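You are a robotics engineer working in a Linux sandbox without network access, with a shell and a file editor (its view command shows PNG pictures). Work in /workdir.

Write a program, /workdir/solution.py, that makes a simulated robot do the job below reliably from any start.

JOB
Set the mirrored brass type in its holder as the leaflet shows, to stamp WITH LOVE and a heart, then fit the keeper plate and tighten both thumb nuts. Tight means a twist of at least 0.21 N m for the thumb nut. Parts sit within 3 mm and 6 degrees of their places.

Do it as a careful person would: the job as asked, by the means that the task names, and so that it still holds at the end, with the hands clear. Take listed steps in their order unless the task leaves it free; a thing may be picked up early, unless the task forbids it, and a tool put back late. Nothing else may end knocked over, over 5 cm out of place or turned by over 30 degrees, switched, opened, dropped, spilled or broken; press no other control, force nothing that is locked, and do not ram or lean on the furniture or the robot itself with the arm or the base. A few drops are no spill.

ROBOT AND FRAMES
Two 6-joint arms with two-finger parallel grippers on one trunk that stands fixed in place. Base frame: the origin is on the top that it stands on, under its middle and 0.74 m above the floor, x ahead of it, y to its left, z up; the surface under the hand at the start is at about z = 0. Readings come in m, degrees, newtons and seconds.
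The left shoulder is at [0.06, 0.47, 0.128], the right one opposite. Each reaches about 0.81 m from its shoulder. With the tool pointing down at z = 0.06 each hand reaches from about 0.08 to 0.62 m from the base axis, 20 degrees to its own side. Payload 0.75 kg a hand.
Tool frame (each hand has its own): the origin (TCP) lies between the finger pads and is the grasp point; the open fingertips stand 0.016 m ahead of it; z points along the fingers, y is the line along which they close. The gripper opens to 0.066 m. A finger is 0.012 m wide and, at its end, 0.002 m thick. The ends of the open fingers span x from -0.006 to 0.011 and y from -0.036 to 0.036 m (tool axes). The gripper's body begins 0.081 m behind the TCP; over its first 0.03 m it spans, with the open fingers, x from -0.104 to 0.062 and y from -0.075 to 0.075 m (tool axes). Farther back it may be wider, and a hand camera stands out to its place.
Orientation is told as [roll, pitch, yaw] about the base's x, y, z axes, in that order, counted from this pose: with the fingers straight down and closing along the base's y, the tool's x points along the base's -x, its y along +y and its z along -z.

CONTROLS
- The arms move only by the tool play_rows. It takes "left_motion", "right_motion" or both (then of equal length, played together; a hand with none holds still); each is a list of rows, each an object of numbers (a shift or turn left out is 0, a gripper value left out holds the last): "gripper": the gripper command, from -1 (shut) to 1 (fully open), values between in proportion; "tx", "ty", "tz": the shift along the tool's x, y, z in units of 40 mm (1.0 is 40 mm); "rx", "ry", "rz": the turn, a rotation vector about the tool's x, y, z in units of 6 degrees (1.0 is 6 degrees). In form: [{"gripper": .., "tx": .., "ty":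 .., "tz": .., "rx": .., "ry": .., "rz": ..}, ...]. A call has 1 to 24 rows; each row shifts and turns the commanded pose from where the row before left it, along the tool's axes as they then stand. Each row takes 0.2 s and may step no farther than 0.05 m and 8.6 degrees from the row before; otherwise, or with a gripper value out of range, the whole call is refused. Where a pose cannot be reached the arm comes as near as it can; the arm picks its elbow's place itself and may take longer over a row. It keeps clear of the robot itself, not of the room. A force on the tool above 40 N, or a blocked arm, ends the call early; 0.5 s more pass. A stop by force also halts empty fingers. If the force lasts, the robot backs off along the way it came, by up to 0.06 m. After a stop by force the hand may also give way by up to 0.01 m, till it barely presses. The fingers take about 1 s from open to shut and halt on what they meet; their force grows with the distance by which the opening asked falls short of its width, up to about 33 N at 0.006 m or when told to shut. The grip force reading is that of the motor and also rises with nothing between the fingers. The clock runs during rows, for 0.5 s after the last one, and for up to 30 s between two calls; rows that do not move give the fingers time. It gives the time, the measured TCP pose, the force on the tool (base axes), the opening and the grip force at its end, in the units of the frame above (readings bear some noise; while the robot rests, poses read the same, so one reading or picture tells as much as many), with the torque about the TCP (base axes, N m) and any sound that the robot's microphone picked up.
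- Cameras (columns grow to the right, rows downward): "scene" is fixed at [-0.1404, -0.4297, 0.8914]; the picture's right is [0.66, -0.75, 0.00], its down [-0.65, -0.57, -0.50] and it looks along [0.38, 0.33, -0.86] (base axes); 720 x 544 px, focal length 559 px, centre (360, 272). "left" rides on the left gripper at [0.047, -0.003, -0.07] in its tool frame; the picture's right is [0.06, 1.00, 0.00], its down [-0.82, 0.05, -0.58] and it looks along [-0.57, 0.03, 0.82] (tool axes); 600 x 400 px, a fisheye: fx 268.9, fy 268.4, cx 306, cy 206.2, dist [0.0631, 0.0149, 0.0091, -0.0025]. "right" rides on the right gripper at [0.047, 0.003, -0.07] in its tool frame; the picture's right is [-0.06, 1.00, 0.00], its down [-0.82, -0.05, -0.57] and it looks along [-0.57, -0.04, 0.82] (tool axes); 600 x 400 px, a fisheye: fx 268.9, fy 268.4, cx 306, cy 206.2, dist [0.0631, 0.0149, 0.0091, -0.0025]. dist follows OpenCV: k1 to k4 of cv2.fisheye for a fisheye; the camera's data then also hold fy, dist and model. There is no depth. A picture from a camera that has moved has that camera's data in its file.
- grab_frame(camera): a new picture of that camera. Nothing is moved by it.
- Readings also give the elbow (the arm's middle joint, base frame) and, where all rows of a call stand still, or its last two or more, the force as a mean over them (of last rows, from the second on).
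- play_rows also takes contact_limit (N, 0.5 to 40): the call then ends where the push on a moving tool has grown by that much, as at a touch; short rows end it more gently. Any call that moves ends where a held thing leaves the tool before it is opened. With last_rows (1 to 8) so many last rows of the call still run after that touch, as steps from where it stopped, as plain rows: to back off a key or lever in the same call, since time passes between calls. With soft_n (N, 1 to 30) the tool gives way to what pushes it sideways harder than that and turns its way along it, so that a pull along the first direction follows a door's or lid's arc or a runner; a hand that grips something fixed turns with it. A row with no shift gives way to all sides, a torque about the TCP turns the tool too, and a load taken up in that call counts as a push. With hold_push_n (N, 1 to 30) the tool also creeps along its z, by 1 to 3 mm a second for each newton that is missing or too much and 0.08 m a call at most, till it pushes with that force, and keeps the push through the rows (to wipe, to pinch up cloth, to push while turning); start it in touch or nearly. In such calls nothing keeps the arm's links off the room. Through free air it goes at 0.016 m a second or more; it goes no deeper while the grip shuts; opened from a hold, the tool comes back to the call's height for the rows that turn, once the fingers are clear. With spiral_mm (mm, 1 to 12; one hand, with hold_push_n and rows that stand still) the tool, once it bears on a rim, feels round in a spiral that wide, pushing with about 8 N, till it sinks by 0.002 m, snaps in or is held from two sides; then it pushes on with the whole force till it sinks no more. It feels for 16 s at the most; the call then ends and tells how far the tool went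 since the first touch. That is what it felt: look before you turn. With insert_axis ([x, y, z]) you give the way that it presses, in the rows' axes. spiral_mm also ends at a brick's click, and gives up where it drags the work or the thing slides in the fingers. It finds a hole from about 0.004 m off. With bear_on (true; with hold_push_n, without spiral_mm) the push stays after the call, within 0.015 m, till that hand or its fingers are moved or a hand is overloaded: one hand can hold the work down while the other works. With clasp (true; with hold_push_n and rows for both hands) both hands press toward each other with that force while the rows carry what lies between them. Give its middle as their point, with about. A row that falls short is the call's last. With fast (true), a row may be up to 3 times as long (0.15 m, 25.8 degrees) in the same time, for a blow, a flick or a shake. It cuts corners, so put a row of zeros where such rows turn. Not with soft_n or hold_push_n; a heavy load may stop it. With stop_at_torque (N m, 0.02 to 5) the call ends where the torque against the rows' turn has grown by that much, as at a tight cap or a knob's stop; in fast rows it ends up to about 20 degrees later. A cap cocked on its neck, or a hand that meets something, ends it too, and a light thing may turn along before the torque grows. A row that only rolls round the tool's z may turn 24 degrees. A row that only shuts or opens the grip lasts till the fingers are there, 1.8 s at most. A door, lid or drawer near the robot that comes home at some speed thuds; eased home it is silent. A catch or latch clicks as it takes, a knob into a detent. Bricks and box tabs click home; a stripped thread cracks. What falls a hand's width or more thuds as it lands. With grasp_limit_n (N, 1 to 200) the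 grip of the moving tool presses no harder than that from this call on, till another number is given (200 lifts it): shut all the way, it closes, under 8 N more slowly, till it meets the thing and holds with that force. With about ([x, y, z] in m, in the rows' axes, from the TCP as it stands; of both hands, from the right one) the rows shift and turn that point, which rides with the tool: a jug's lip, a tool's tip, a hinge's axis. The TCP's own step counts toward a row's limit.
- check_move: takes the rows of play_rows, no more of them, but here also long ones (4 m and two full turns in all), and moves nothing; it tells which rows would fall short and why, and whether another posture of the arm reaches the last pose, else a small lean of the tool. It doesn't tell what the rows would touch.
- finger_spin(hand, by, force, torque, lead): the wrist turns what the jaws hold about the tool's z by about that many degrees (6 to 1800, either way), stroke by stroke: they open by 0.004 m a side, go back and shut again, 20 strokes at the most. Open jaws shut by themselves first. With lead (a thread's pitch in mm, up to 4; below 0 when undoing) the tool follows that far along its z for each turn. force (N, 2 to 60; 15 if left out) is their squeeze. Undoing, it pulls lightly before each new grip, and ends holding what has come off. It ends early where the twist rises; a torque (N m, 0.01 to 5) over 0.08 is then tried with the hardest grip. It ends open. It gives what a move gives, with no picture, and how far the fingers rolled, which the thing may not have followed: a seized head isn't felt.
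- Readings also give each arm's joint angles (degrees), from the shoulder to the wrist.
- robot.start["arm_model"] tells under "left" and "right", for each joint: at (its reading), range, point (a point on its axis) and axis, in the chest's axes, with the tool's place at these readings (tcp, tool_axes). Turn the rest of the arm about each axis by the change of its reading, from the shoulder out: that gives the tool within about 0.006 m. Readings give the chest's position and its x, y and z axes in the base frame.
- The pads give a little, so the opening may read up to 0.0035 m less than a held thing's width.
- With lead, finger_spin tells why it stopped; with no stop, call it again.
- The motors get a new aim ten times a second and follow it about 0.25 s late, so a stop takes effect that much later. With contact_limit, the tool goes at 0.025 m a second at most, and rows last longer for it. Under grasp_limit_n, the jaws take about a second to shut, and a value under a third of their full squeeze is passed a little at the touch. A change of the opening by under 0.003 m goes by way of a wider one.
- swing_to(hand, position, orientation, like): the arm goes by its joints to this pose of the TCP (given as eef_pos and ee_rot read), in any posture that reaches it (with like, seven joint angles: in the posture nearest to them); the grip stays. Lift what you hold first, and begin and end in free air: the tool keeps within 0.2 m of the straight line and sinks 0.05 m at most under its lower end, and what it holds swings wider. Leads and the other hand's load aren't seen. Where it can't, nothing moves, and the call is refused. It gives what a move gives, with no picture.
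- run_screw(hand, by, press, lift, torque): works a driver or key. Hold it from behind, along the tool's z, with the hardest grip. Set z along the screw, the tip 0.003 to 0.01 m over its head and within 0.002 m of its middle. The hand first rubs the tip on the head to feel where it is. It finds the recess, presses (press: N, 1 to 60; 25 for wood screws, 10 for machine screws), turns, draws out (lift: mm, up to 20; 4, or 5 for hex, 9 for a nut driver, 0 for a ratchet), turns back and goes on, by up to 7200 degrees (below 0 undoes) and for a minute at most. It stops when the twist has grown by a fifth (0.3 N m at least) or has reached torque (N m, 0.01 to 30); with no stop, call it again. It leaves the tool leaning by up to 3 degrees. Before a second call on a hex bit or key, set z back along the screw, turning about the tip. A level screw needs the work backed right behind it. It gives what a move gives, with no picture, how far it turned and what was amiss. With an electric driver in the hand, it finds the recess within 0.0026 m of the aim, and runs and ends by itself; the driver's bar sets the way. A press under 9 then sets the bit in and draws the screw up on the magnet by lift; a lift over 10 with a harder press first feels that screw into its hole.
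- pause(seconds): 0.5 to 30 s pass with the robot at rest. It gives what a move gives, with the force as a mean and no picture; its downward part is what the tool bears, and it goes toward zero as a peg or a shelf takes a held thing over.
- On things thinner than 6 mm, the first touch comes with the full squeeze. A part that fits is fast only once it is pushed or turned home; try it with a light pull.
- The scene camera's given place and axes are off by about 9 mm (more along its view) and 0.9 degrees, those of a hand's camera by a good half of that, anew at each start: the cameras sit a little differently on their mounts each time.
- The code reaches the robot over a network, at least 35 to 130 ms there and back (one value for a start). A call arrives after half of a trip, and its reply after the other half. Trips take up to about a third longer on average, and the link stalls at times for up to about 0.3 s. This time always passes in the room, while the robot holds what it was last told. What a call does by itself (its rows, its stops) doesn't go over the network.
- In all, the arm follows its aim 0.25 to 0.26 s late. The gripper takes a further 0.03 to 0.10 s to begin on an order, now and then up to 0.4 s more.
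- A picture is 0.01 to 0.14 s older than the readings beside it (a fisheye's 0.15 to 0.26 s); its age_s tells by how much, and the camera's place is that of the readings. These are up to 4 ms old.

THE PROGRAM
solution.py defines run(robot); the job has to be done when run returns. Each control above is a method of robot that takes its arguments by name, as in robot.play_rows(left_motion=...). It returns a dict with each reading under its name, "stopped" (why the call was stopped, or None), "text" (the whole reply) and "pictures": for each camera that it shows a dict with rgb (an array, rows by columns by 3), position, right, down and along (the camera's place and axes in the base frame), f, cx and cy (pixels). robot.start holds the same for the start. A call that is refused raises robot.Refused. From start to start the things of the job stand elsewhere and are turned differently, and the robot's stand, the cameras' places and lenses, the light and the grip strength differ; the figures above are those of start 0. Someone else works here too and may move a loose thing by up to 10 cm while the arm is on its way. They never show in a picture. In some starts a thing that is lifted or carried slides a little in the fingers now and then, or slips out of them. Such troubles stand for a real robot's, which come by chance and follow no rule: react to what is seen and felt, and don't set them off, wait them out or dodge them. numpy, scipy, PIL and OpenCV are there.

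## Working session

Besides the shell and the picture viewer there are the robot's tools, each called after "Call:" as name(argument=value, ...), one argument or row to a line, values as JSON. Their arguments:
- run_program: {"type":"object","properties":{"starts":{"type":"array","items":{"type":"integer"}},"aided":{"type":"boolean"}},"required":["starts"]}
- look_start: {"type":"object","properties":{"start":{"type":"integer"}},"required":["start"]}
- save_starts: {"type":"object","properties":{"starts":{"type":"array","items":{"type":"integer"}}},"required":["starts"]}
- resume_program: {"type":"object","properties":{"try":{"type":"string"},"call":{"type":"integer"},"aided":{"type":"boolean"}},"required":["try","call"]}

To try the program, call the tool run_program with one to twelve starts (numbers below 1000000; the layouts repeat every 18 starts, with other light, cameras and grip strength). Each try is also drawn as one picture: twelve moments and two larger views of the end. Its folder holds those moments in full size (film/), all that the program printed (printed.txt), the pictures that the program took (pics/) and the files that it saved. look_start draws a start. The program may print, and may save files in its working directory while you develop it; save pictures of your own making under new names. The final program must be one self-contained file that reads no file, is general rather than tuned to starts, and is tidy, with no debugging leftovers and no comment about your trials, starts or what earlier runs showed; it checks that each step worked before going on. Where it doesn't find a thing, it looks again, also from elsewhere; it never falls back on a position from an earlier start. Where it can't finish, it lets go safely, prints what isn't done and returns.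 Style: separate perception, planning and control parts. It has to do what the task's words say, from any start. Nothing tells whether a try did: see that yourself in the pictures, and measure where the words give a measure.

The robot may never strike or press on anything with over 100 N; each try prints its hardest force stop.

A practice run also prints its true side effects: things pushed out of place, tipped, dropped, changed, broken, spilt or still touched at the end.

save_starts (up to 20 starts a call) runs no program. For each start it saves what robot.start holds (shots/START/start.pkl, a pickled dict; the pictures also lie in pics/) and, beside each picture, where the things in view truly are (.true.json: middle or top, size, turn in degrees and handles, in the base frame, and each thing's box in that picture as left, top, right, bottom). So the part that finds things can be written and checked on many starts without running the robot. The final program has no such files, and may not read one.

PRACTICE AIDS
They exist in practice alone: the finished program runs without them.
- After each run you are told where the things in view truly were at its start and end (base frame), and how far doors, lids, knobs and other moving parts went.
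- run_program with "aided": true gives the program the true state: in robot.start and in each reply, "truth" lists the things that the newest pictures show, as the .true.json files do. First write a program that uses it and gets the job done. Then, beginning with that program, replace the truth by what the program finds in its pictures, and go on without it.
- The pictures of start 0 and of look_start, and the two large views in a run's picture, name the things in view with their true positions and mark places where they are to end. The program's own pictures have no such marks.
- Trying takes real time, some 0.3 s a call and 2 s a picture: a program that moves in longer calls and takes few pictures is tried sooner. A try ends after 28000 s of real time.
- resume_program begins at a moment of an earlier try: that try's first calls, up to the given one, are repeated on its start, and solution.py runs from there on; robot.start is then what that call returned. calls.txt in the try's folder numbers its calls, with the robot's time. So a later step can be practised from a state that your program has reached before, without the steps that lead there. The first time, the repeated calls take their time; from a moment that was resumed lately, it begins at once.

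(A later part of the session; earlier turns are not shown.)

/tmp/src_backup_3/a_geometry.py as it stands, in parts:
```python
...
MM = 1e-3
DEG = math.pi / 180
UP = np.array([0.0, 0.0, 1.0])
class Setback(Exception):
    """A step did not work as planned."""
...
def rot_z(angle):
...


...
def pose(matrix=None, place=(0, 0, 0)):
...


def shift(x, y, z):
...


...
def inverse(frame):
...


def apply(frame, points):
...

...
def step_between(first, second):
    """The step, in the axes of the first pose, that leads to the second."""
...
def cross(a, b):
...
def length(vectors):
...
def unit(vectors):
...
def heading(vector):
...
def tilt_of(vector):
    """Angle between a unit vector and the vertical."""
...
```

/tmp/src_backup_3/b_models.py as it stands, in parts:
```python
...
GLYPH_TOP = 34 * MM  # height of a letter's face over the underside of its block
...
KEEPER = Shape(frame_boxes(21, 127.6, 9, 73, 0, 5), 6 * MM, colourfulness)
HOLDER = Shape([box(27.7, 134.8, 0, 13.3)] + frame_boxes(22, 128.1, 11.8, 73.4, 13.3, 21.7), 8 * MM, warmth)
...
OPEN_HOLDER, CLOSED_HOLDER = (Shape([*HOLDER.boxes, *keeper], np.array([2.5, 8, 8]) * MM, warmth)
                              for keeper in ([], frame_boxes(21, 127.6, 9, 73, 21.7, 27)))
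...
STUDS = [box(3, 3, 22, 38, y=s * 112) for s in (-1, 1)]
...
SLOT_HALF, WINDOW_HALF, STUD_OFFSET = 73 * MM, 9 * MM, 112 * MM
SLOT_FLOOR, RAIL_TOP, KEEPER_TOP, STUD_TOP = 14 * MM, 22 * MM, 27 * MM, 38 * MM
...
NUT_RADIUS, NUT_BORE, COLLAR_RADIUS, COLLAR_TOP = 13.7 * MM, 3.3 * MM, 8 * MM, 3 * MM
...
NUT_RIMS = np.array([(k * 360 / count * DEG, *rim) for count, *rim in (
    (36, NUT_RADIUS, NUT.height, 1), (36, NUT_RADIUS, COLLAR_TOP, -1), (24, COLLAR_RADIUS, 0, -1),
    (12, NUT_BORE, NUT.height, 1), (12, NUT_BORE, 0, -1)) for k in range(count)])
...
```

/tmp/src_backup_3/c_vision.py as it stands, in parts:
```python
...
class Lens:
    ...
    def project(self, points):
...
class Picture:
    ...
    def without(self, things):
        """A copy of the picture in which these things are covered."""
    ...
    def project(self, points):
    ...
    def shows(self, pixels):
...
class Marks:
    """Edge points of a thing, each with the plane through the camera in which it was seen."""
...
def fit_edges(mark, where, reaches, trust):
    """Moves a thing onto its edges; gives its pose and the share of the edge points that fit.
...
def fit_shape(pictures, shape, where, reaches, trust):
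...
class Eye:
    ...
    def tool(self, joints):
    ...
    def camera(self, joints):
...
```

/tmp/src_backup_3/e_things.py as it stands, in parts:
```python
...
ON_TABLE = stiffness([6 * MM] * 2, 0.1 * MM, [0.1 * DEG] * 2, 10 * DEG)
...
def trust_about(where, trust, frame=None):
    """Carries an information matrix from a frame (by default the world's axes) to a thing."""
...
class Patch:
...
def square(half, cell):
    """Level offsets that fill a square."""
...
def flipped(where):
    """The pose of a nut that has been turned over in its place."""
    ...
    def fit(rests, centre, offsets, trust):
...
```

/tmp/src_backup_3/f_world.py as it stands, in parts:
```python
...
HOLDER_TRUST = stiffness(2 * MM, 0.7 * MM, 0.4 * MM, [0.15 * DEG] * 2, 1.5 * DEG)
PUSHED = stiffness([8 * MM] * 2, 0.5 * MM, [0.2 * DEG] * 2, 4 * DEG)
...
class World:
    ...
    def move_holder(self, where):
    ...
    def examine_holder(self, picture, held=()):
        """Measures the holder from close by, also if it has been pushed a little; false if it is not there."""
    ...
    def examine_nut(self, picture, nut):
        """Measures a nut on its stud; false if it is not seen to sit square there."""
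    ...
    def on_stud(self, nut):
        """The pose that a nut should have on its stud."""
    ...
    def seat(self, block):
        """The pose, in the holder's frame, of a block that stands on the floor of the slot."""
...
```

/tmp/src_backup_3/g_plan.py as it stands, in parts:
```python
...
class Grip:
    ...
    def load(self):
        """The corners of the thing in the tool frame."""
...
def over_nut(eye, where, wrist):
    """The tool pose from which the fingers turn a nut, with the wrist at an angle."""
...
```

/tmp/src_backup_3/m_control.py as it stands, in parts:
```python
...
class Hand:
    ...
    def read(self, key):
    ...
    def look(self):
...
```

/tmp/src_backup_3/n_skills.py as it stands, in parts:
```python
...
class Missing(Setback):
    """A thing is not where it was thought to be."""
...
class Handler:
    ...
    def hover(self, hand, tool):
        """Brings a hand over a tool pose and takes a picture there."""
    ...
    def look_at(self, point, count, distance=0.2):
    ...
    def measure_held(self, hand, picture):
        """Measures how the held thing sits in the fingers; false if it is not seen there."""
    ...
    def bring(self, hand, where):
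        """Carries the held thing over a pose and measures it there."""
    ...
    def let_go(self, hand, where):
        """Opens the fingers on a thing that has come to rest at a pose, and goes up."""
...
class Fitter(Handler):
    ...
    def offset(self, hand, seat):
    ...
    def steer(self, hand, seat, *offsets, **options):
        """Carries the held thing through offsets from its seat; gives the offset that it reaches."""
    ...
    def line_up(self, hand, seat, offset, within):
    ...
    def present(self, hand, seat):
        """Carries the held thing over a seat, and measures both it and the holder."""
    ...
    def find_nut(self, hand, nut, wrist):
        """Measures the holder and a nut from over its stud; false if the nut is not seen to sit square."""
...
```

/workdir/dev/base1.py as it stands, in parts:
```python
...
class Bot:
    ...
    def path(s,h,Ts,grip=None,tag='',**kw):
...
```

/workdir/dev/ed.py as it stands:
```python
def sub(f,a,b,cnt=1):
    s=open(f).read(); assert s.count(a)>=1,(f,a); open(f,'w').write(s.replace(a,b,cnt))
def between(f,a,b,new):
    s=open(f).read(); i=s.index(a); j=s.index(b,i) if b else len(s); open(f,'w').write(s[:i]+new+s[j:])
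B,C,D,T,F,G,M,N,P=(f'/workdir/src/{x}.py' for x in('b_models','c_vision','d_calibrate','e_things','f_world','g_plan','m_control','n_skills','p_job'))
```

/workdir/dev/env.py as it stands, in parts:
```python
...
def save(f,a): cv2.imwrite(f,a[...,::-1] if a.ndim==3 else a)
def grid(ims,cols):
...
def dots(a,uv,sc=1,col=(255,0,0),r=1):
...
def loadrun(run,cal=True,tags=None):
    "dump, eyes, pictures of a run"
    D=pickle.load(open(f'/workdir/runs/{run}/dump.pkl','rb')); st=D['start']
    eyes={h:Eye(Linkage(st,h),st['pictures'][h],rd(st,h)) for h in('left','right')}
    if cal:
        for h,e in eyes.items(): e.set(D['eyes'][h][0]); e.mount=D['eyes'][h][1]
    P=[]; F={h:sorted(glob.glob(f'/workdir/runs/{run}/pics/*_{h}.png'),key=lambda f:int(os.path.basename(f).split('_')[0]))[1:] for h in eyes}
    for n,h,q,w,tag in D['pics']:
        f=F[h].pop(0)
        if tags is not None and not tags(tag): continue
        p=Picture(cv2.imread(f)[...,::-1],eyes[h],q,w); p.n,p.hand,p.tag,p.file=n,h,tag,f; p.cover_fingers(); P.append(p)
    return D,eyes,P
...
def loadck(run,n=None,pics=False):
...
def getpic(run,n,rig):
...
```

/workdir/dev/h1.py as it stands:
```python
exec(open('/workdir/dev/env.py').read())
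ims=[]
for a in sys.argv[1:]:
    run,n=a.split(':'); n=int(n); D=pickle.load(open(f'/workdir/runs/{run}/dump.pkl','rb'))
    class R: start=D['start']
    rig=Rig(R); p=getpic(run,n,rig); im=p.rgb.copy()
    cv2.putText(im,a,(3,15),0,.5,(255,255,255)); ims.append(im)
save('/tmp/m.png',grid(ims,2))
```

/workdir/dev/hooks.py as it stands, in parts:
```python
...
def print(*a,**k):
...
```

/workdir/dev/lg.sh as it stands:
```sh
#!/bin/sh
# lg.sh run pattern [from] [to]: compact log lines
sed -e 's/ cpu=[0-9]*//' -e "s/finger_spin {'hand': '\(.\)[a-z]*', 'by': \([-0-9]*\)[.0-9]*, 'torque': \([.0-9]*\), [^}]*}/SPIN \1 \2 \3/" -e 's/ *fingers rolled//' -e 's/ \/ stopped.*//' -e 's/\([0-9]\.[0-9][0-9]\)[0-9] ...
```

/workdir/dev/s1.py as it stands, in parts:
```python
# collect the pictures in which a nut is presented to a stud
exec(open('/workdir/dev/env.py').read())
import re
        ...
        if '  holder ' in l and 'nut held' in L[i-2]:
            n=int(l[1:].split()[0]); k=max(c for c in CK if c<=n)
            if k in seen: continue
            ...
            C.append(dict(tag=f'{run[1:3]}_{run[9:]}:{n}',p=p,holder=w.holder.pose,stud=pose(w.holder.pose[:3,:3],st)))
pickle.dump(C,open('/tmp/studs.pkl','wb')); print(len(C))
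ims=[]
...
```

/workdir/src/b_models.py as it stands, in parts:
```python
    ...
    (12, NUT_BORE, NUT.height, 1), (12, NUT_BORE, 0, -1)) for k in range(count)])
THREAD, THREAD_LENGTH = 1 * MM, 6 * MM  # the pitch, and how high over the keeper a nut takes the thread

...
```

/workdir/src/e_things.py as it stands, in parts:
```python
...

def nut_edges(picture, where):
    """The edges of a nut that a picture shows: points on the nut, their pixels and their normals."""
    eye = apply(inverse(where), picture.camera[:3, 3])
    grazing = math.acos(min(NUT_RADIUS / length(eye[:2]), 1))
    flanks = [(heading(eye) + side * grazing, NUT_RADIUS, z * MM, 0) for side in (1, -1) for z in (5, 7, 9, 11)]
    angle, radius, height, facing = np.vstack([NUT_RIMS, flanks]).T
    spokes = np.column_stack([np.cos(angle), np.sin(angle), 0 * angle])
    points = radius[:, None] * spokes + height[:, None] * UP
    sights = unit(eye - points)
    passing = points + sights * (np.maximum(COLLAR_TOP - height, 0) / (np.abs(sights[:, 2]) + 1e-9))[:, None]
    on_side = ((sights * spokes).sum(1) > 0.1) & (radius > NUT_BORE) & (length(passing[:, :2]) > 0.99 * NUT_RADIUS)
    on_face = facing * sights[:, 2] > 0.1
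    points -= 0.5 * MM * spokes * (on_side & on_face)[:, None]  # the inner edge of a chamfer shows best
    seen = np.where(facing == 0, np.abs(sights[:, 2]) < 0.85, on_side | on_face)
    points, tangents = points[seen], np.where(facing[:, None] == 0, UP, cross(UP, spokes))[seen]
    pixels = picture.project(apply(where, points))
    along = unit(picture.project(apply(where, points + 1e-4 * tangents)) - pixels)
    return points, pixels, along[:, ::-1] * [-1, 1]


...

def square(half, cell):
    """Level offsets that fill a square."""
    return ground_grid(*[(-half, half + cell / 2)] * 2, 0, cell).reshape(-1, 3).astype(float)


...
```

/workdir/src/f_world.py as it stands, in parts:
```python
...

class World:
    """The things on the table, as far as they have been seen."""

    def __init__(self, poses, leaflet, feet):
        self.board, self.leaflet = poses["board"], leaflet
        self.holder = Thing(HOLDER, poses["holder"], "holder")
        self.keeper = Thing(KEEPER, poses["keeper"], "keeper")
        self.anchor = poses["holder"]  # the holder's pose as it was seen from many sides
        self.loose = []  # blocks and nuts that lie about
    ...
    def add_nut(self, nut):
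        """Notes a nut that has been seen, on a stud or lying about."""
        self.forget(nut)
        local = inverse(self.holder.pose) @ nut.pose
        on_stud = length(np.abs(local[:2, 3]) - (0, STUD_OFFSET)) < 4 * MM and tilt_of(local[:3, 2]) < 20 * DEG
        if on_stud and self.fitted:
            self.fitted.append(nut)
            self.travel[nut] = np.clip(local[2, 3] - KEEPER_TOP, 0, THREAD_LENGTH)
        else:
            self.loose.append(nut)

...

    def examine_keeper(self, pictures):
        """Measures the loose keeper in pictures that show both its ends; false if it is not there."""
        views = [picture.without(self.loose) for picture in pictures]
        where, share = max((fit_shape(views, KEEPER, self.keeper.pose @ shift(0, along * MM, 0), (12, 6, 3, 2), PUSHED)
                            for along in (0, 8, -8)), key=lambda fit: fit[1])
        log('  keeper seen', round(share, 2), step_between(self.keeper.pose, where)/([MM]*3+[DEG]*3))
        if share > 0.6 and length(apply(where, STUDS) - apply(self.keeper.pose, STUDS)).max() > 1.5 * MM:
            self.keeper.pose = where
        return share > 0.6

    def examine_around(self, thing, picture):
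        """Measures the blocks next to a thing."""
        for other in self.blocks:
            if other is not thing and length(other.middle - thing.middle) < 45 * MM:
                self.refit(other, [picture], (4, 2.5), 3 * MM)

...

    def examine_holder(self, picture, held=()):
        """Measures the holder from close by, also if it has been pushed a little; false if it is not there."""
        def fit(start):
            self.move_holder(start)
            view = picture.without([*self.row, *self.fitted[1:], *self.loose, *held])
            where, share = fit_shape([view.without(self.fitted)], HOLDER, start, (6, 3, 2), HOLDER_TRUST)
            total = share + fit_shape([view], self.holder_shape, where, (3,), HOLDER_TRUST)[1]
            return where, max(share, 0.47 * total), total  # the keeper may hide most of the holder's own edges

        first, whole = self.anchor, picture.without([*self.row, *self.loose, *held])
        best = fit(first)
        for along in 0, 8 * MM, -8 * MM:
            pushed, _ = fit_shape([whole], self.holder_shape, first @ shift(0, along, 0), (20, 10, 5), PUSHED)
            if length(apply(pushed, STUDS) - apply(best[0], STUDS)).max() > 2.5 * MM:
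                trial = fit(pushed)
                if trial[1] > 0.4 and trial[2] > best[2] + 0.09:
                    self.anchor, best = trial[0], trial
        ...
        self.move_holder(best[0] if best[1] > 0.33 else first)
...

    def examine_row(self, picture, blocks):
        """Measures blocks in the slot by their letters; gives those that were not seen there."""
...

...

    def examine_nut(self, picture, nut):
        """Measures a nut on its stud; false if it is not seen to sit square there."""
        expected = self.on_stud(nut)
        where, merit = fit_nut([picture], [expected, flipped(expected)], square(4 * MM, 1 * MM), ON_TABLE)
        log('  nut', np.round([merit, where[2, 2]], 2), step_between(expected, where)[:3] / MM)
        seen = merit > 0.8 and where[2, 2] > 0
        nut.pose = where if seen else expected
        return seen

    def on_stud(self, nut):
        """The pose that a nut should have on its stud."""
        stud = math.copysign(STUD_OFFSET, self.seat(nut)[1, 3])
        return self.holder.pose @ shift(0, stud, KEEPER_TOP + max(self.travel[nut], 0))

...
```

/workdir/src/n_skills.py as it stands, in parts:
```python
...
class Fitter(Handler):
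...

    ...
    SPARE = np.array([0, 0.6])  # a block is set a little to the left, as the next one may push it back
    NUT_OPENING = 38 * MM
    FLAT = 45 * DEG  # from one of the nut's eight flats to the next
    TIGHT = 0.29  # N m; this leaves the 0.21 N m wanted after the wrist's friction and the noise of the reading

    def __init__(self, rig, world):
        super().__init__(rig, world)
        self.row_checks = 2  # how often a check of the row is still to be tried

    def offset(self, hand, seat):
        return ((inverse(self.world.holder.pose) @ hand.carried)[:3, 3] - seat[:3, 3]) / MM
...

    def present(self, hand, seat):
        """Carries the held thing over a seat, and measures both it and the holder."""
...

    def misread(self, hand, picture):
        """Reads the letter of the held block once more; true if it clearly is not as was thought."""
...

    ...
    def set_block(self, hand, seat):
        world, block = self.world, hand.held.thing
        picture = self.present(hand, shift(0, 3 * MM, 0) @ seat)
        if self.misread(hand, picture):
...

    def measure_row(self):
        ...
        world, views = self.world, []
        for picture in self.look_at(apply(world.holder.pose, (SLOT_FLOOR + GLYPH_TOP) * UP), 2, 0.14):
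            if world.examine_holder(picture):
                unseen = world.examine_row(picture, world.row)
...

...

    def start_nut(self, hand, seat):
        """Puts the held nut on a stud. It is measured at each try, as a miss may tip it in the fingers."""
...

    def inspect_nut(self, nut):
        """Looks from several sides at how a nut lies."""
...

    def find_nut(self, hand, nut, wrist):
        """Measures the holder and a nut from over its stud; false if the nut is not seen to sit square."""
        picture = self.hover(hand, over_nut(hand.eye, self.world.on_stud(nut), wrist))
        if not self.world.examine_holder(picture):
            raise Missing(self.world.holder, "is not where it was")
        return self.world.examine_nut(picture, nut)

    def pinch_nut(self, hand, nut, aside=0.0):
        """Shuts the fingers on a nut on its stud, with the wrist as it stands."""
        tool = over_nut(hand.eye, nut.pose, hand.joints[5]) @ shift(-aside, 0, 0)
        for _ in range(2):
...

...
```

View /tmp/m.png

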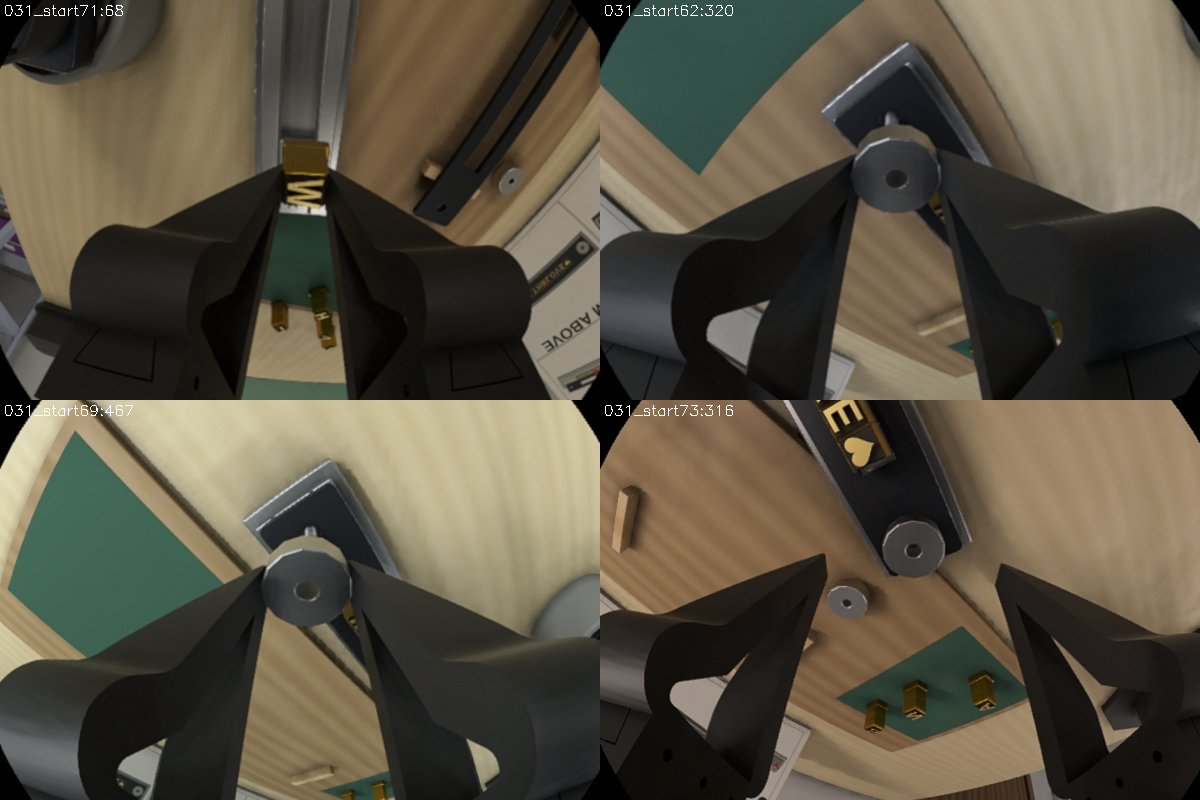

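```bash
cd /workdir/dev; ls -d ../runs/03[01]_* | wc -l; python3 - <<'E'
import pickle,glob
for d in sorted(glob.glob('/workdir/runs/03[01]_*'))[:3]: print(d,list(pickle.load(open(d+'/ck.pkl','rb'))))
E
grep -n -B3 '  holder ' ../runs/030_start0/log.txt | head -8 | cut -c1-120
```

```text
24
/workdir/runs/030_start0 [321]
/workdir/runs/030_start10 [321]
/workdir/runs/030_start11 [403]
33-[100 t=180 cpu=40]   width -0.8 33.4
34-[103 t=184 cpu=41]    nut held 1.37
35-[103 t=184 cpu=41]   held True [ 1.78 -0.19 -0.99 -0.76 -9.17  0.05]
36:[103 t=184 cpu=41]   holder [-0.68 -0.01 -0.29 -0.07 -0.02 -0.35] 0.79  1.71 0
--
41-[106 t=189 cpu=41]    steer [ 0.   0.  -5.5] [ 0.25  0.44 -0.08] [-0.14 -0.48  0.01] 4.0
42-[109 t=192 cpu=41]    nut held 1.32
43-[109 t=192 cpu=41]   held True [ 0.06 -0.01 -0.1  -0.38  0.05  0.04]
```

```bash
cd /workdir/dev; sed -i "s/k=max(c for c in CK if c<=n)/k=max([c for c in CK if c<=n] or [n\/\/60])/" s1.py; python3 s1.py
```

```text
66
```

View /tmp/m.png

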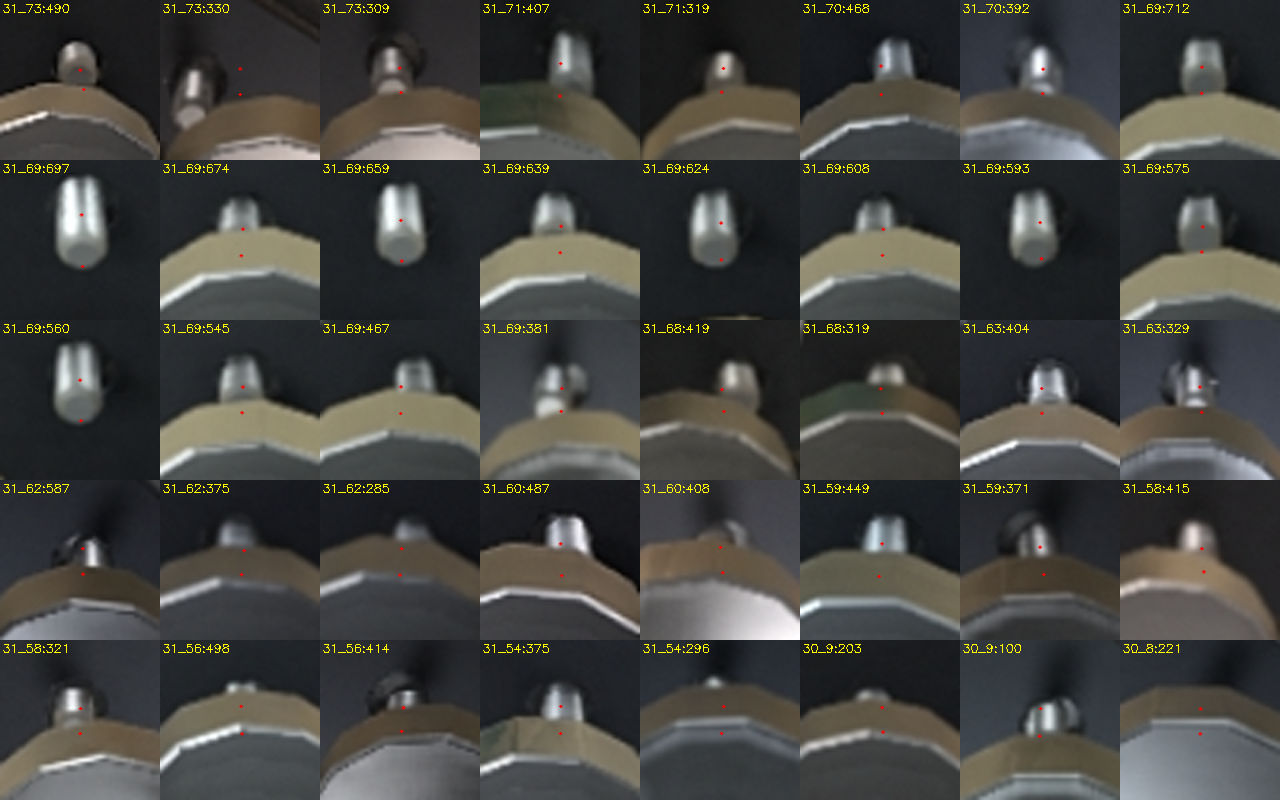

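```bash
cd /workdir/dev; W=130 ./lg.sh 031_start71 '.' 66 94; python3 h1.py 031_start71:76 031_start71:85 031_start71:93 031_start71:102
```

```text
[68 t=124] held True [ 0.09 -0.02 -0.24 -0.04 0.36 -0.47]
[68 t=124] holder [ 0.18 8.3 -0.47 0.08 -0.03 -0.6 ] 0.87 PUSHED 1.73 0
[68 t=124] in hand W 0.69 1.0
[69 t=126] steer [ 0. 2.35 40. ] [ 0.68 1.88 38.73] [-0.11 -0.05 0.13] -1.3
[70 t=128] steer [ 0. 1.35 12. ] [ 0.47 0.08 14.1 ] [-0.47 -0.08 -0.07] 0.9
[71 t=130] steer [0. 1.35 2.3 ] [0.41 0.95 3.44] [-0.19 -0.01 -0.11] 0.2
[72 t=131] steer [ 0. 0.6 -1. ] [ 0.19 0.06 -0.07] [-0.09 -0.12 -0.11] 1.4
[73 t=133] steer [-0.08 0.82 -1. ] [-0.38 0.77 -0.17] [ 0.01 0.07 -0.12] 6.2
[76 t=136] holder [ 0.35 0.01 -0.19 0.03 -0.03 -0.16] 0.65 1.17 0
[76 t=136] row [] W:[-0.67 1.14]1
[79 t=142] approach I I True True [-0.42 -0.03 0.01 -0.01 0.01 -2.16]
[81 t=146] pick I right ease 1.00 open 32 lean 0 err [ 0.14 0.1 -1.3 -0.24 -0.16 0.08]
[82 t=146] width -0.8 25.3
[85 t=152] held True [-0.62 0.27 2.88 0.67 1.66 0.19]
[85 t=152] holder [-0.23 -8.14 -0.04 0.03 -0.02 0.83] 0.73 PUSHED 1.52 0
[85 t=152] in hand I 0.8 1.0
[86 t=154] steer [ 0. 4.84 40. ] [-0.67 4.83 39.5 ] [ 0.05 -0.17 -0.23] 0.5
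[87 t=156] steer [ 0. 3.84 12. ] [-0.45 6.05 13.92] [ 0.26 -0.01 -0.14] 0.3
[88 t=158] steer [0. 3.84 2.3 ] [0.14 3.49 4.06] [ 0.17 0.07 -0.07] 0.6
[89 t=160] steer [ 0. 0.6 -1. ] [-0.2 1.33 1.29] [ 0.18 -0.14 0.11] 8.6
[90 t=161] steer [ 0.08 0.31 -1. ] [0.16 0.44 1.46] [-0.02 -0.13 0.13] 4.4
[93 t=164] holder [ 0.34 0.48 0.28 0.07 0.01 -0.16] 0.69 1.37 0
[93 t=164] row [] W:[-0.7 0.86]-0 I:[-0.14 1.22]-0
```

View /tmp/m.png

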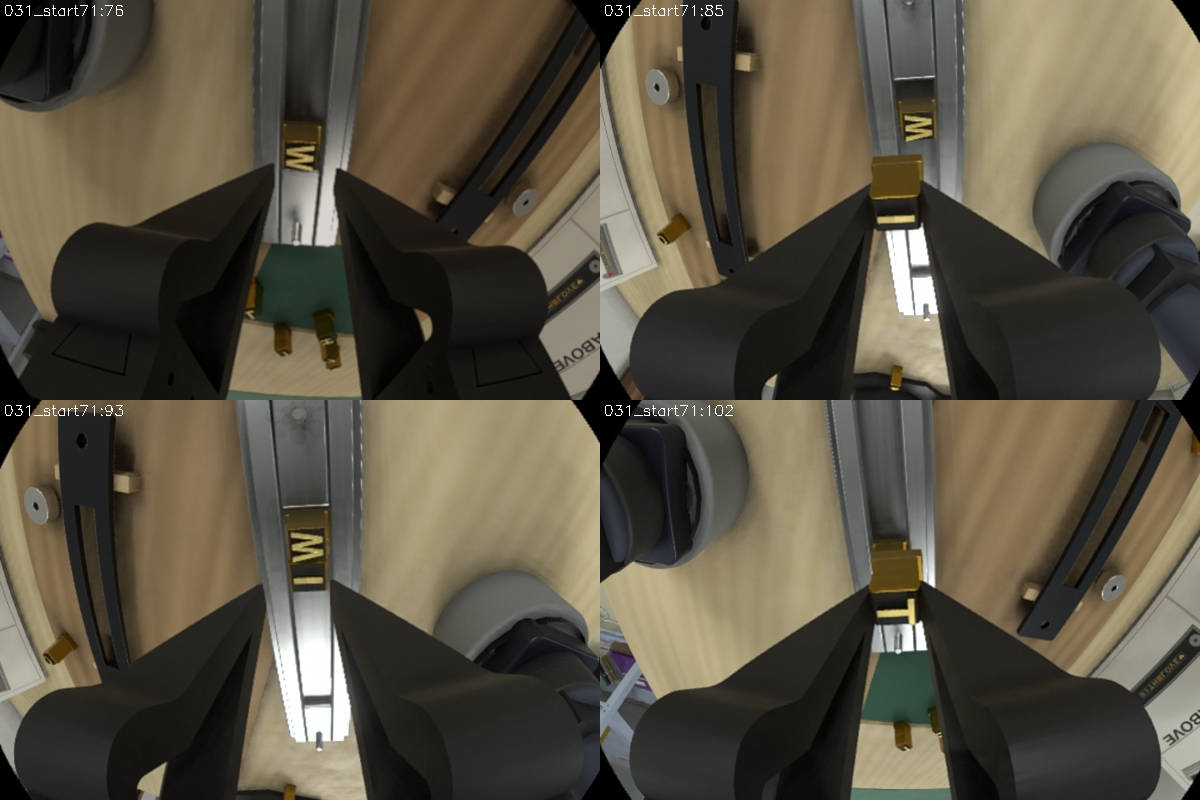

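```bash
cd /workdir/dev; cat > s2.py <<'E'
exec(open('/workdir/dev/env.py').read())
import re
C=[c for c in pickle.load(open('/tmp/studs.pkl','rb')) if c['tag'] in('31_69:697','31_69:659','31_69:593','31_73:490','31_73:330','31_69:575')]
# also: pictures of the open holder
for run,n in (('031_start71',76),('031_start71',93)):
    rig,w=loadck(run,n+10); p=getpic(run,n,rig); st=min((apply(w.holder.pose,(0,s*STUD_OFFSET,0)) for s in(1,-1)),key=lambda q:length(q-p.camera[:3,3])); C.append(dict(tag=str(n),p=p,stud=pose(w.holder.pose[:3,:3],st)))
ims=[]
for c in C:
    p=c['p']; u=p.project(apply(c['stud'],(0,0,33*MM))); o=np.round(u).astype(int)-25; d=length(apply(c['stud'],(0,0,38*MM))-p.camera[:3,3]); print(c['tag'],d,d/269*1e3/6,'mm/px in montage',tilt_of(unit(p.camera[:3,3]-apply(c['stud'],(0,0,38*MM))))/DEG)
    im=cv2.resize(cv2.getRectSubPix(p.rgb,(50,50),tuple(o+24.5)),None,fx=6,fy=6,interpolation=cv2.INTER_CUBIC); cv2.putText(im,c['tag'],(2,12),0,.4,(255,255,0)); ims.append(im)
save('/tmp/m.png',grid(ims,4))
E
python3 s2.py
```

```text
31_69:575 0.1209740804104094 0.07495296184040236 mm/px in montage 19.306082242019254
31_69:593 0.11476522750947936 0.07110608891541473 mm/px in montage 27.123047377806607
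31_69:659 0.11245875050035532 0.06967704491967491 mm/px in montage 30.29742242372439
31_69:697 0.1093934404383879 0.06777784413778681 mm/px in montage 38.076390032841964
31_73:330 0.12718248109057234 0.0787995545790411 mm/px in montage 23.210729564659893
31_73:490 0.13847990136124314 0.0857991953911048 mm/px in montage 17.288513013704137
76 0.1521310496740924 0.0942571559319036 mm/px in montage 41.126384002123984
93 0.10862942172928954 0.06730447442954743 mm/px in montage 10.482685170011312
```

View /tmp/m.png

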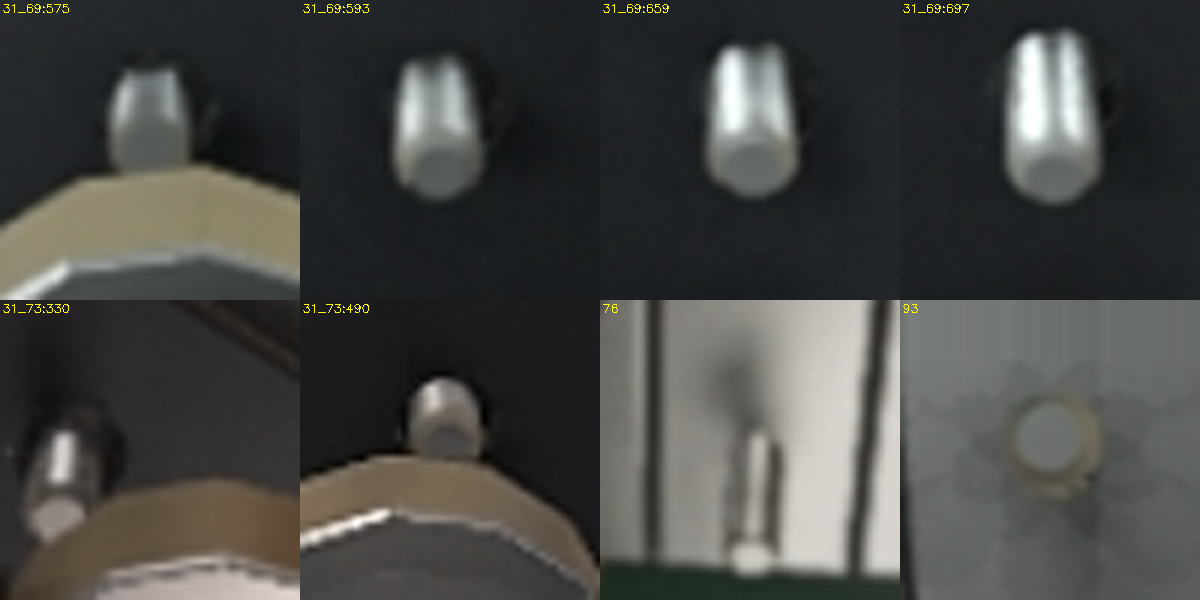

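```bash
cd /workdir/dev; python3 - <<'E'
exec(open('ed.py').read())
sub(B,'''THREAD, THREAD_LENGTH =''','''# The same for a stud, from its tip, with angles from the side that is seen: the tip, its chamfer and the flanks.
STUD_RIMS = np.array([(angle, 2.1, 0, 1) for angle in range(0, 360, 18)]
                     + [(angle, 3, -0.9, 1) for angle in range(90, 271, 12)]
                     + [(angle, 3, -depth, 0) for angle in (90, 270) for depth in range(2, 9)]) * [DEG, MM, MM, 1]
THREAD, THREAD_LENGTH =''')
between(T,'def nut_edges','def square(','''def round_edges(picture, where, points, facing):
    """Points on the rims and the flanks (facing 0) of a round thing, with their pixels and their normals."""
    tangents = np.where(facing[:, None] == 0, UP, unit(cross(UP, points)))
    pixels = picture.project(apply(where, points))
    along = unit(picture.project(apply(where, points + 1e-4 * tangents)) - pixels)
    return points, pixels, along[:, ::-1] * [-1, 1]


def nut_edges(picture, where):
    eye = apply(inverse(where), picture.camera[:3, 3])
    grazing = math.acos(min(NUT_RADIUS / length(eye[:2]), 1))
    flanks = [(heading(eye) + side * grazing, NUT_RADIUS, z * MM, 0) for side in (1, -1) for z in (5, 7, 9, 11)]
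    angle, radius, height, facing = np.vstack([NUT_RIMS, flanks]).T
    spokes = np.column_stack([np.cos(angle), np.sin(angle), 0 * angle])
    points = radius[:, None] * spokes + height[:, None] * UP
    sights = unit(eye - points)
    passing = points + sights * (np.maximum(COLLAR_TOP - height, 0) / (np.abs(sights[:, 2]) + 1e-9))[:, None]
    on_side = ((sights * spokes).sum(1) > 0.1) & (radius > NUT_BORE) & (length(passing[:, :2]) > 0.99 * NUT_RADIUS)
    on_face = facing * sights[:, 2] > 0.1
    points -= 0.5 * MM * spokes * (on_side & on_face)[:, None]  # the inner edge of a chamfer shows best
    seen = np.where(facing == 0, np.abs(sights[:, 2]) < 0.85, on_side | on_face)
    return round_edges(picture, where, points[seen], facing[seen])


def stud_edges(picture, where):
    angle, radius, height, facing = STUD_RIMS.T
    angle = angle + heading(apply(inverse(where), picture.camera[:3, 3]))
    return round_edges(picture, where, np.column_stack([radius * np.cos(angle), radius * np.sin(angle), height]), facing)


def edge_scores(picture, edges, where, offsets):
    """How much a picture speaks for a round thing at a pose, shifted by each offset."""
    _, pixels, normals = edges(picture, where)
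    pixels = pixels + (picture.project(where[:3, 3] + offsets) - picture.project(where[:3, 3]))[:, None]
    wanted = np.column_stack([normals[:, 0] ** 2 - normals[:, 1] ** 2, 2 * normals[:, 0] * normals[:, 1]])
    found = cv2.remap(picture.grain, pixels.astype(np.float32), None, cv2.INTER_LINEAR)
    return (((found * wanted).sum(-1) - 0.2) * picture.shows(pixels)).sum(1) / 50


def fit_nut(pictures, guesses, offsets, trust, frame=None):
    """Fits the likeliest of some poses, shifted by any offset; gives the best fit and its merit, about 1 if good."""
    def mark(where, reach):
        edges = [(picture, nut_edges(picture, where)) for picture in pictures]
        return [Marks(picture, *(part[picture.shows(parts[1])] for part in parts), reach, None)
                for picture, parts in edges]

    def scores(where, offsets):
        return np.mean([edge_scores(picture, nut_edges, where, offsets) for picture in pictures], 0)

    rough, fits = np.array([scores(where, offsets) for where in guesses]), []
    for index in np.argsort(-rough.max(1))[:6]:
        where = shift(*offsets[rough[index].argmax()]) @ guesses[index]
        where, share = fit_edges(mark, where, (3.5, 2), trust_about(where, trust, frame))
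        fits.append((scores(where, np.zeros((1, 3)))[0], share, where))
    score, share, where = max(fits, key=lambda fit: fit[0] + 0.15 * fit[1])
    return where, score + share


def find_stud(picture, where):
    """The tip of the stud that stands near a pose, or None."""
    offsets = square(7 * MM, 0.2 * MM)
    scores = edge_scores(picture, stud_edges, where, offsets)
    log('  stud', round(float(scores.max()), 2), offsets[scores.argmax()] @ where[:3, :3] / MM)
    return where[:3, 3] + offsets[scores.argmax()] if scores.max() > 0.15 else None


''')
E
cat > s3.py <<'E'
exec(open('/workdir/dev/env.py').read())
C=[c for c in pickle.load(open('/tmp/studs.pkl','rb')) if len(sys.argv)>1 or c['tag'] in('31_69:697','31_69:659','31_69:593','31_69:560','31_69:624','31_73:490','31_73:330','31_69:575')]
ims=[]; LG=[]
def log(*a): LG.append(a)
for c in C[int(sys.argv[1]) if len(sys.argv)>1 else 0:][:48]:
    p=c['p']; S=c['stud']@shift(0,0,STUD_TOP); t=find_stud(p,S); W=S.copy(); W[:3,3]=t if t is not None else S[:3,3]+S[:3,:3]@LG[-1][2]*MM
    u=p.project(apply(W,(0,0,-4*MM))); o=np.round(u).astype(int)-20
    im=cv2.resize(cv2.getRectSubPix(p.rgb,(40,40),tuple(o+19.5)),None,fx=4,fy=4,interpolation=cv2.INTER_CUBIC); dots(im,stud_edges(p,W)[1]-o,4,(255,0,0),.7); cv2.putText(im,c['tag']+f' {LG[-1][1]}',(2,12),0,.4,(255,255,0)); cv2.putText(im,str(np.round(LG[-1][2][:2],1).tolist()),(2,155),0,.4,(255,255,0)); ims.append(im); p.__dict__.pop('grain')
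save('/tmp/m.png',grid(ims,8))
E
python3 s3.py
```

```text
(no output)
```

View /tmp/m.png

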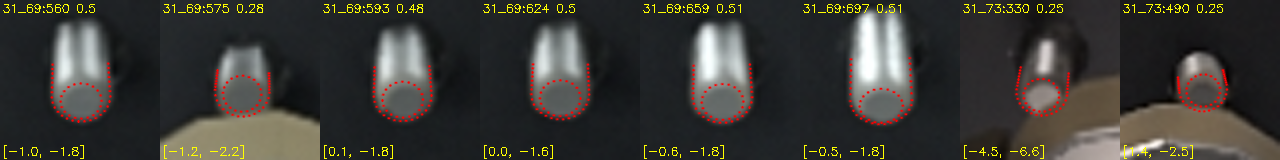

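```bash
cd /workdir/dev; python3 - <<'E'
exec(open('ed.py').read())
sub(B,"(angle, 2.1, 0, 1)","(angle, 2, 0, 1)"); sub(B,"for depth in range(2, 9)","for depth in range(2, 11)")
between(F,'    def examine_keeper','    def examine_around','''    def refit_bar(self, pictures, shape, where):
        """Fits the holder or the keeper, which may have been pushed, to pictures that show both its ends."""
        views = [picture.without(self.loose + self.row + self.fitted[1:]) for picture in pictures]
        return max((fit_shape(views, shape, where @ shift(0, along * MM, 0), (12, 6, 3, 2), PUSHED)
                    for along in (0, 8, -8)), key=lambda fit: fit[1])

    def examine_keeper(self, pictures):
        """Measures the loose keeper; false if it is not there."""
        where, share = self.refit_bar(pictures, KEEPER, self.keeper.pose)
        log('  keeper seen', round(share, 2), step_between(self.keeper.pose, where)/([MM]*3+[DEG]*3))
        if share > 0.6 and gap_between(where, self.keeper.pose) > 1.5 * MM:
            self.keeper.pose = where
        return share > 0.6

    def anchor_holder(self, pictures):
        """Measures the holder from several sides; false if it is not there."""
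        where, share = self.refit_bar(pictures, self.holder_shape, self.anchor)
        log('  ANCHOR', round(share, 2), step_between(self.anchor, where)/([MM]*3+[DEG]*3))
        if share > 0.45 and gap_between(where, self.anchor) > 1.5 * MM:
            self.anchor = where
        self.move_holder(self.anchor)
        return share > 0.45

''')
sub(F,'''class World:''','''def gap_between(first, second):
    """By how much two poses of the holder or of the keeper differ at the studs."""
    return length(apply(first, STUDS) - apply(second, STUDS)).max()


class World:''')
between(F,'    def examine_holder','    def examine_row','''    def examine_holder(self, picture, held=(), wary=False):
        """Measures the open holder from close by; false if it is not there or, to the wary, may have been pushed."""
        def likeness(start):
            return fit_shape(views, OPEN_HOLDER, start, (6, 3, 2), HOLDER_TRUST)[1]

        self.move_holder(self.anchor)
        views = [picture.without([*self.row, *self.loose, *held])]
        where, share = fit_shape(views, HOLDER, self.anchor, (6, 3, 2), HOLDER_TRUST)
        log('  holder', step_between(self.anchor, where)/([MM]*3+[DEG]*3), round(share, 2))
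        for along in (0, 8 * MM, -8 * MM) if wary else ():
            pushed, _ = fit_shape(views, OPEN_HOLDER, self.anchor @ shift(0, along, 0), (20, 10, 5), PUSHED)
            if gap_between(pushed, where) > 2.5 * MM and likeness(pushed) > likeness(where) + 0.04:
                log('  PUSHED?', step_between(self.anchor, pushed)/([MM]*3+[DEG]*3), likeness(pushed), likeness(where))
                return False
        self.move_holder(where if share > 0.33 else self.anchor)
        return share > 0.33

    def pin_holder(self, point):
        """Moves the holder so that the nearer stud is at a point; the other one moves least."""
        x, y, _ = apply(inverse(self.holder.pose), point)
        end = math.copysign(STUD_OFFSET, y)
        self.anchor = self.holder.pose @ pose(rot_z(-x / (2 * end)), (x / 2, y - end, 0))
        self.move_holder(self.anchor)

    def examine_stud(self, picture, seat):
        """Measures the stud whose tip is at a seat; false if it is not there."""
        tip = find_stud(picture, self.holder.pose @ seat)
        if tip is not None:
            self.pin_holder(tip)
        return tip is not None

''')
between(F,'    def examine_nut','    def on_stud','''    def examine_nut(self, picture, nut):
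        """Measures a nut on its stud; false if it is not seen to sit square there."""
        expected = self.on_stud(nut)
        where, merit = fit_nut([picture], [expected, flipped(expected)], square(7 * MM, 1 * MM), ON_TABLE)
        log('  nut', np.round([merit, where[2, 2]], 2), step_between(expected, where)[:3] / MM)
        seen = merit > 0.8 and where[2, 2] > 0
        if seen:
            self.pin_holder(where[:3, 3])
        nut.pose = self.on_stud(nut)
        return seen

''')
sub(F,'''        on_stud = length(np.abs(local[:2, 3]) - (0, STUD_OFFSET)) < 4 * MM and tilt_of(local[:3, 2]) < 20 * DEG
        if on_stud and self.fitted:
''','''        aside = length(np.abs(local[:2, 3]) - (0, STUD_OFFSET))
        if self.fitted and aside / (11 * MM) + tilt_of(local[:3, 2]) / (30 * DEG) < 1:
''')
between(N,'    def present(','    def misread','''    def find_holder(self):
        if not self.world.anchor_holder(self.look_at(self.world.holder.middle, 3, 0.17)):
            raise Missing(self.world.holder, "is not where it was")

    def present_block(self, hand, seat):
        """Carries the held block over a seat, and measures both it and the holder."""
        for again in False, True:
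            if again:
                self.find_holder()
            picture = self.bring(hand, self.world.holder.pose @ seat)
            if self.world.examine_holder(picture, [hand.held.thing], wary=not again):
                return picture
        raise Missing(self.world.holder, "is not where it was")

''')
sub(N,"self.present(hand, shift(0, 3 * MM, 0) @ seat)","self.present_block(hand, shift(0, 3 * MM, 0) @ seat)")
sub(N,'''        for picture in self.look_at(apply(world.holder.pose, (SLOT_FLOOR + GLYPH_TOP) * UP), 2, 0.14):
''','''        pictures = self.look_at(apply(world.holder.pose, (SLOT_FLOOR + GLYPH_TOP) * UP), 2, 0.14)
        world.anchor_holder(pictures)
        for picture in pictures:
''')
between(N,'    def start_nut(','    def inspect_nut','''    def present_nut(self, hand, seat):
        """Holds the nut beside a stud, so that the camera sees both, and measures them."""
        world = self.world
        for again in False, True:
            if again:
                self.find_holder()
            picture = self.hover(hand, world.holder.pose @ seat @ hand.held.tool @ shift(-18 * MM, 0, 0))
            if not self.measure_held(hand, picture) or tilt_of(-hand.held.tool[:3, 2]) > 20 * DEG:
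                raise Setback("the nut sits askew in the fingers")
            if world.examine_stud(picture.without([hand.held.thing]), seat):
                return
        raise Setback("the stud is not to be seen")

    def start_nut(self, hand, seat):
        """Puts the held nut on a stud. It is measured at each try, as a miss may tip it in the fingers."""
        world, nut = self.world, hand.held.thing
        for _ in range(10):
            spot = self.NUT_SPOTS[self.nut_misses % len(self.NUT_SPOTS)]
            self.present_nut(hand, seat)
            self.line_up(hand, seat, (*spot, 4), (0.7, 0.7, 2))
            down = self.steer(hand, seat, (*spot, -5.5), step=3 * MM, touch=True)[2] < -2.5
            if down and self.measure_held(hand, hand.look()):
                miss = step_between(world.holder.pose @ seat, nut.pose)
                log('  sits', (inverse(world.holder.pose) @ nut.pose)[:3, 3] / MM - seat[:3, 3] / MM, miss[3:] / DEG, step_between(world.holder.pose @ seat @ hand.held.tool, nut.pose @ hand.held.tool)[:2] / MM, self.nut_misses)
                if length(miss[:2]) < 3.5 * MM and miss[2] < -2.5 * MM and length(miss[3:5]) < 8 * DEG:
                    world.fitted.append(nut)
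                    world.travel[nut], self.nut_misses = THREAD_LENGTH, 0
                    return self.let_go(hand, world.holder.pose @ seat)
            self.nut_misses += 1
        raise Setback("the nut does not go onto the stud")

''')
between(N,'    def find_nut(','    def pinch_nut','''    def find_nut(self, hand, nut, wrist):
        """Measures a nut from over its stud; false if it is not seen to sit square."""
        for again in False, True:
            if again:
                self.find_holder()
            if self.world.examine_nut(self.hover(hand, over_nut(hand.eye, self.world.on_stud(nut), wrist)), nut):
                return True
        return False

''')
sub(N,'''    NUT_OPENING = 38 * MM
''','''    NUT_SPOTS = [(radius * math.cos(turn * 144 * DEG), radius * math.sin(turn * 144 * DEG))
                 for radius, turns in ((0, 3), (1.2, 5), (0, 1), (2.3, 5)) for turn in range(turns)]
    NUT_OPENING = 38 * MM
''')
sub(N,'''still to be tried
''','''still to be tried
        self.nut_misses = 0  # how often a nut has missed the stud since one went on
''')
E
grep -n "examine_holder\|present(" ../src/*.py | cut -c1-140
cat > s4.py <<'E'
# anchor_holder on recorded row checks; wary test on recorded block presentations
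exec(open('/workdir/dev/env.py').read())
for d in sorted(glob.glob('/workdir/runs/031_*')):
    run=os.path.basename(d); L=open(d+'/log.txt').read().split('\n'); D=pickle.load(open(d+'/dump.pkl','rb')); ns=[p[0] for p in D['pics']]
    n=int([l for l in L if 'misses' in l][0][1:].split()[0]); rig,w=loadck(run,n); i=ns.index(n); print(run,end=' ')
    w.anchor_holder([getpic(run,k,rig) for k in ns[i-1:i+1]])
E
python3 s4.py
```

```text
../src/f_world.py:217:    def examine_holder(self, picture, held=(), wary=False):
../src/n_skills.py:233:            if self.world.examine_holder(picture, [hand.held.thing], wary=not again):
../src/n_skills.py:278:        world.examine_holder(picture)
../src/n_skills.py:290:            if world.examine_holder(picture):
../src/n_skills.py:317:            world.examine_holder(picture)
031_start54   ANCHOR 0.78 [ 0.24  0.17  0.09 -0.10  0.02  0.12]
031_start56   ANCHOR 0.88 [ 0.02  0.11  0.16 -0.09 -0.01  0.02]
031_start58   ANCHOR 0.7 [-1.44  0.47 -0.07 -0.19  0.02  0.16]
031_start59   ANCHOR 0.87 [ 0.08 -0.19 -0.05 -0.03 -0.13 -0.07]
031_start60   ANCHOR 0.8 [ 0.67  0.69 -0.18 -0.07 -0.12 -0.05]
031_start62   ANCHOR 0.85 [ 0.42  0.53  0.08 -0.25 -0.15 -0.01]
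031_start63   ANCHOR 0.87 [-0.02 -0.14  0.31 -0.11 -0.11 -0.04]
031_start68   ANCHOR 0.75 [ 0.10  1.10 -0.34  0.03 -0.07 -0.42]
031_start69   ANCHOR 0.83 [ 0.22  0.11 -0.05  0.10 -0.18 -0.09]
031_start70   ANCHOR 0.84 [ 0.07  0.28  0.28 -0.16 -0.09 -0.07]
031_start71   ANCHOR 0.82 [-0.16 -0.20  0.29 -0.04 -0.17 -0.38]
031_start73   ANCHOR 0.85 [-0.37  0.48 -0.24 -0.07  0.15 -0.01]
```

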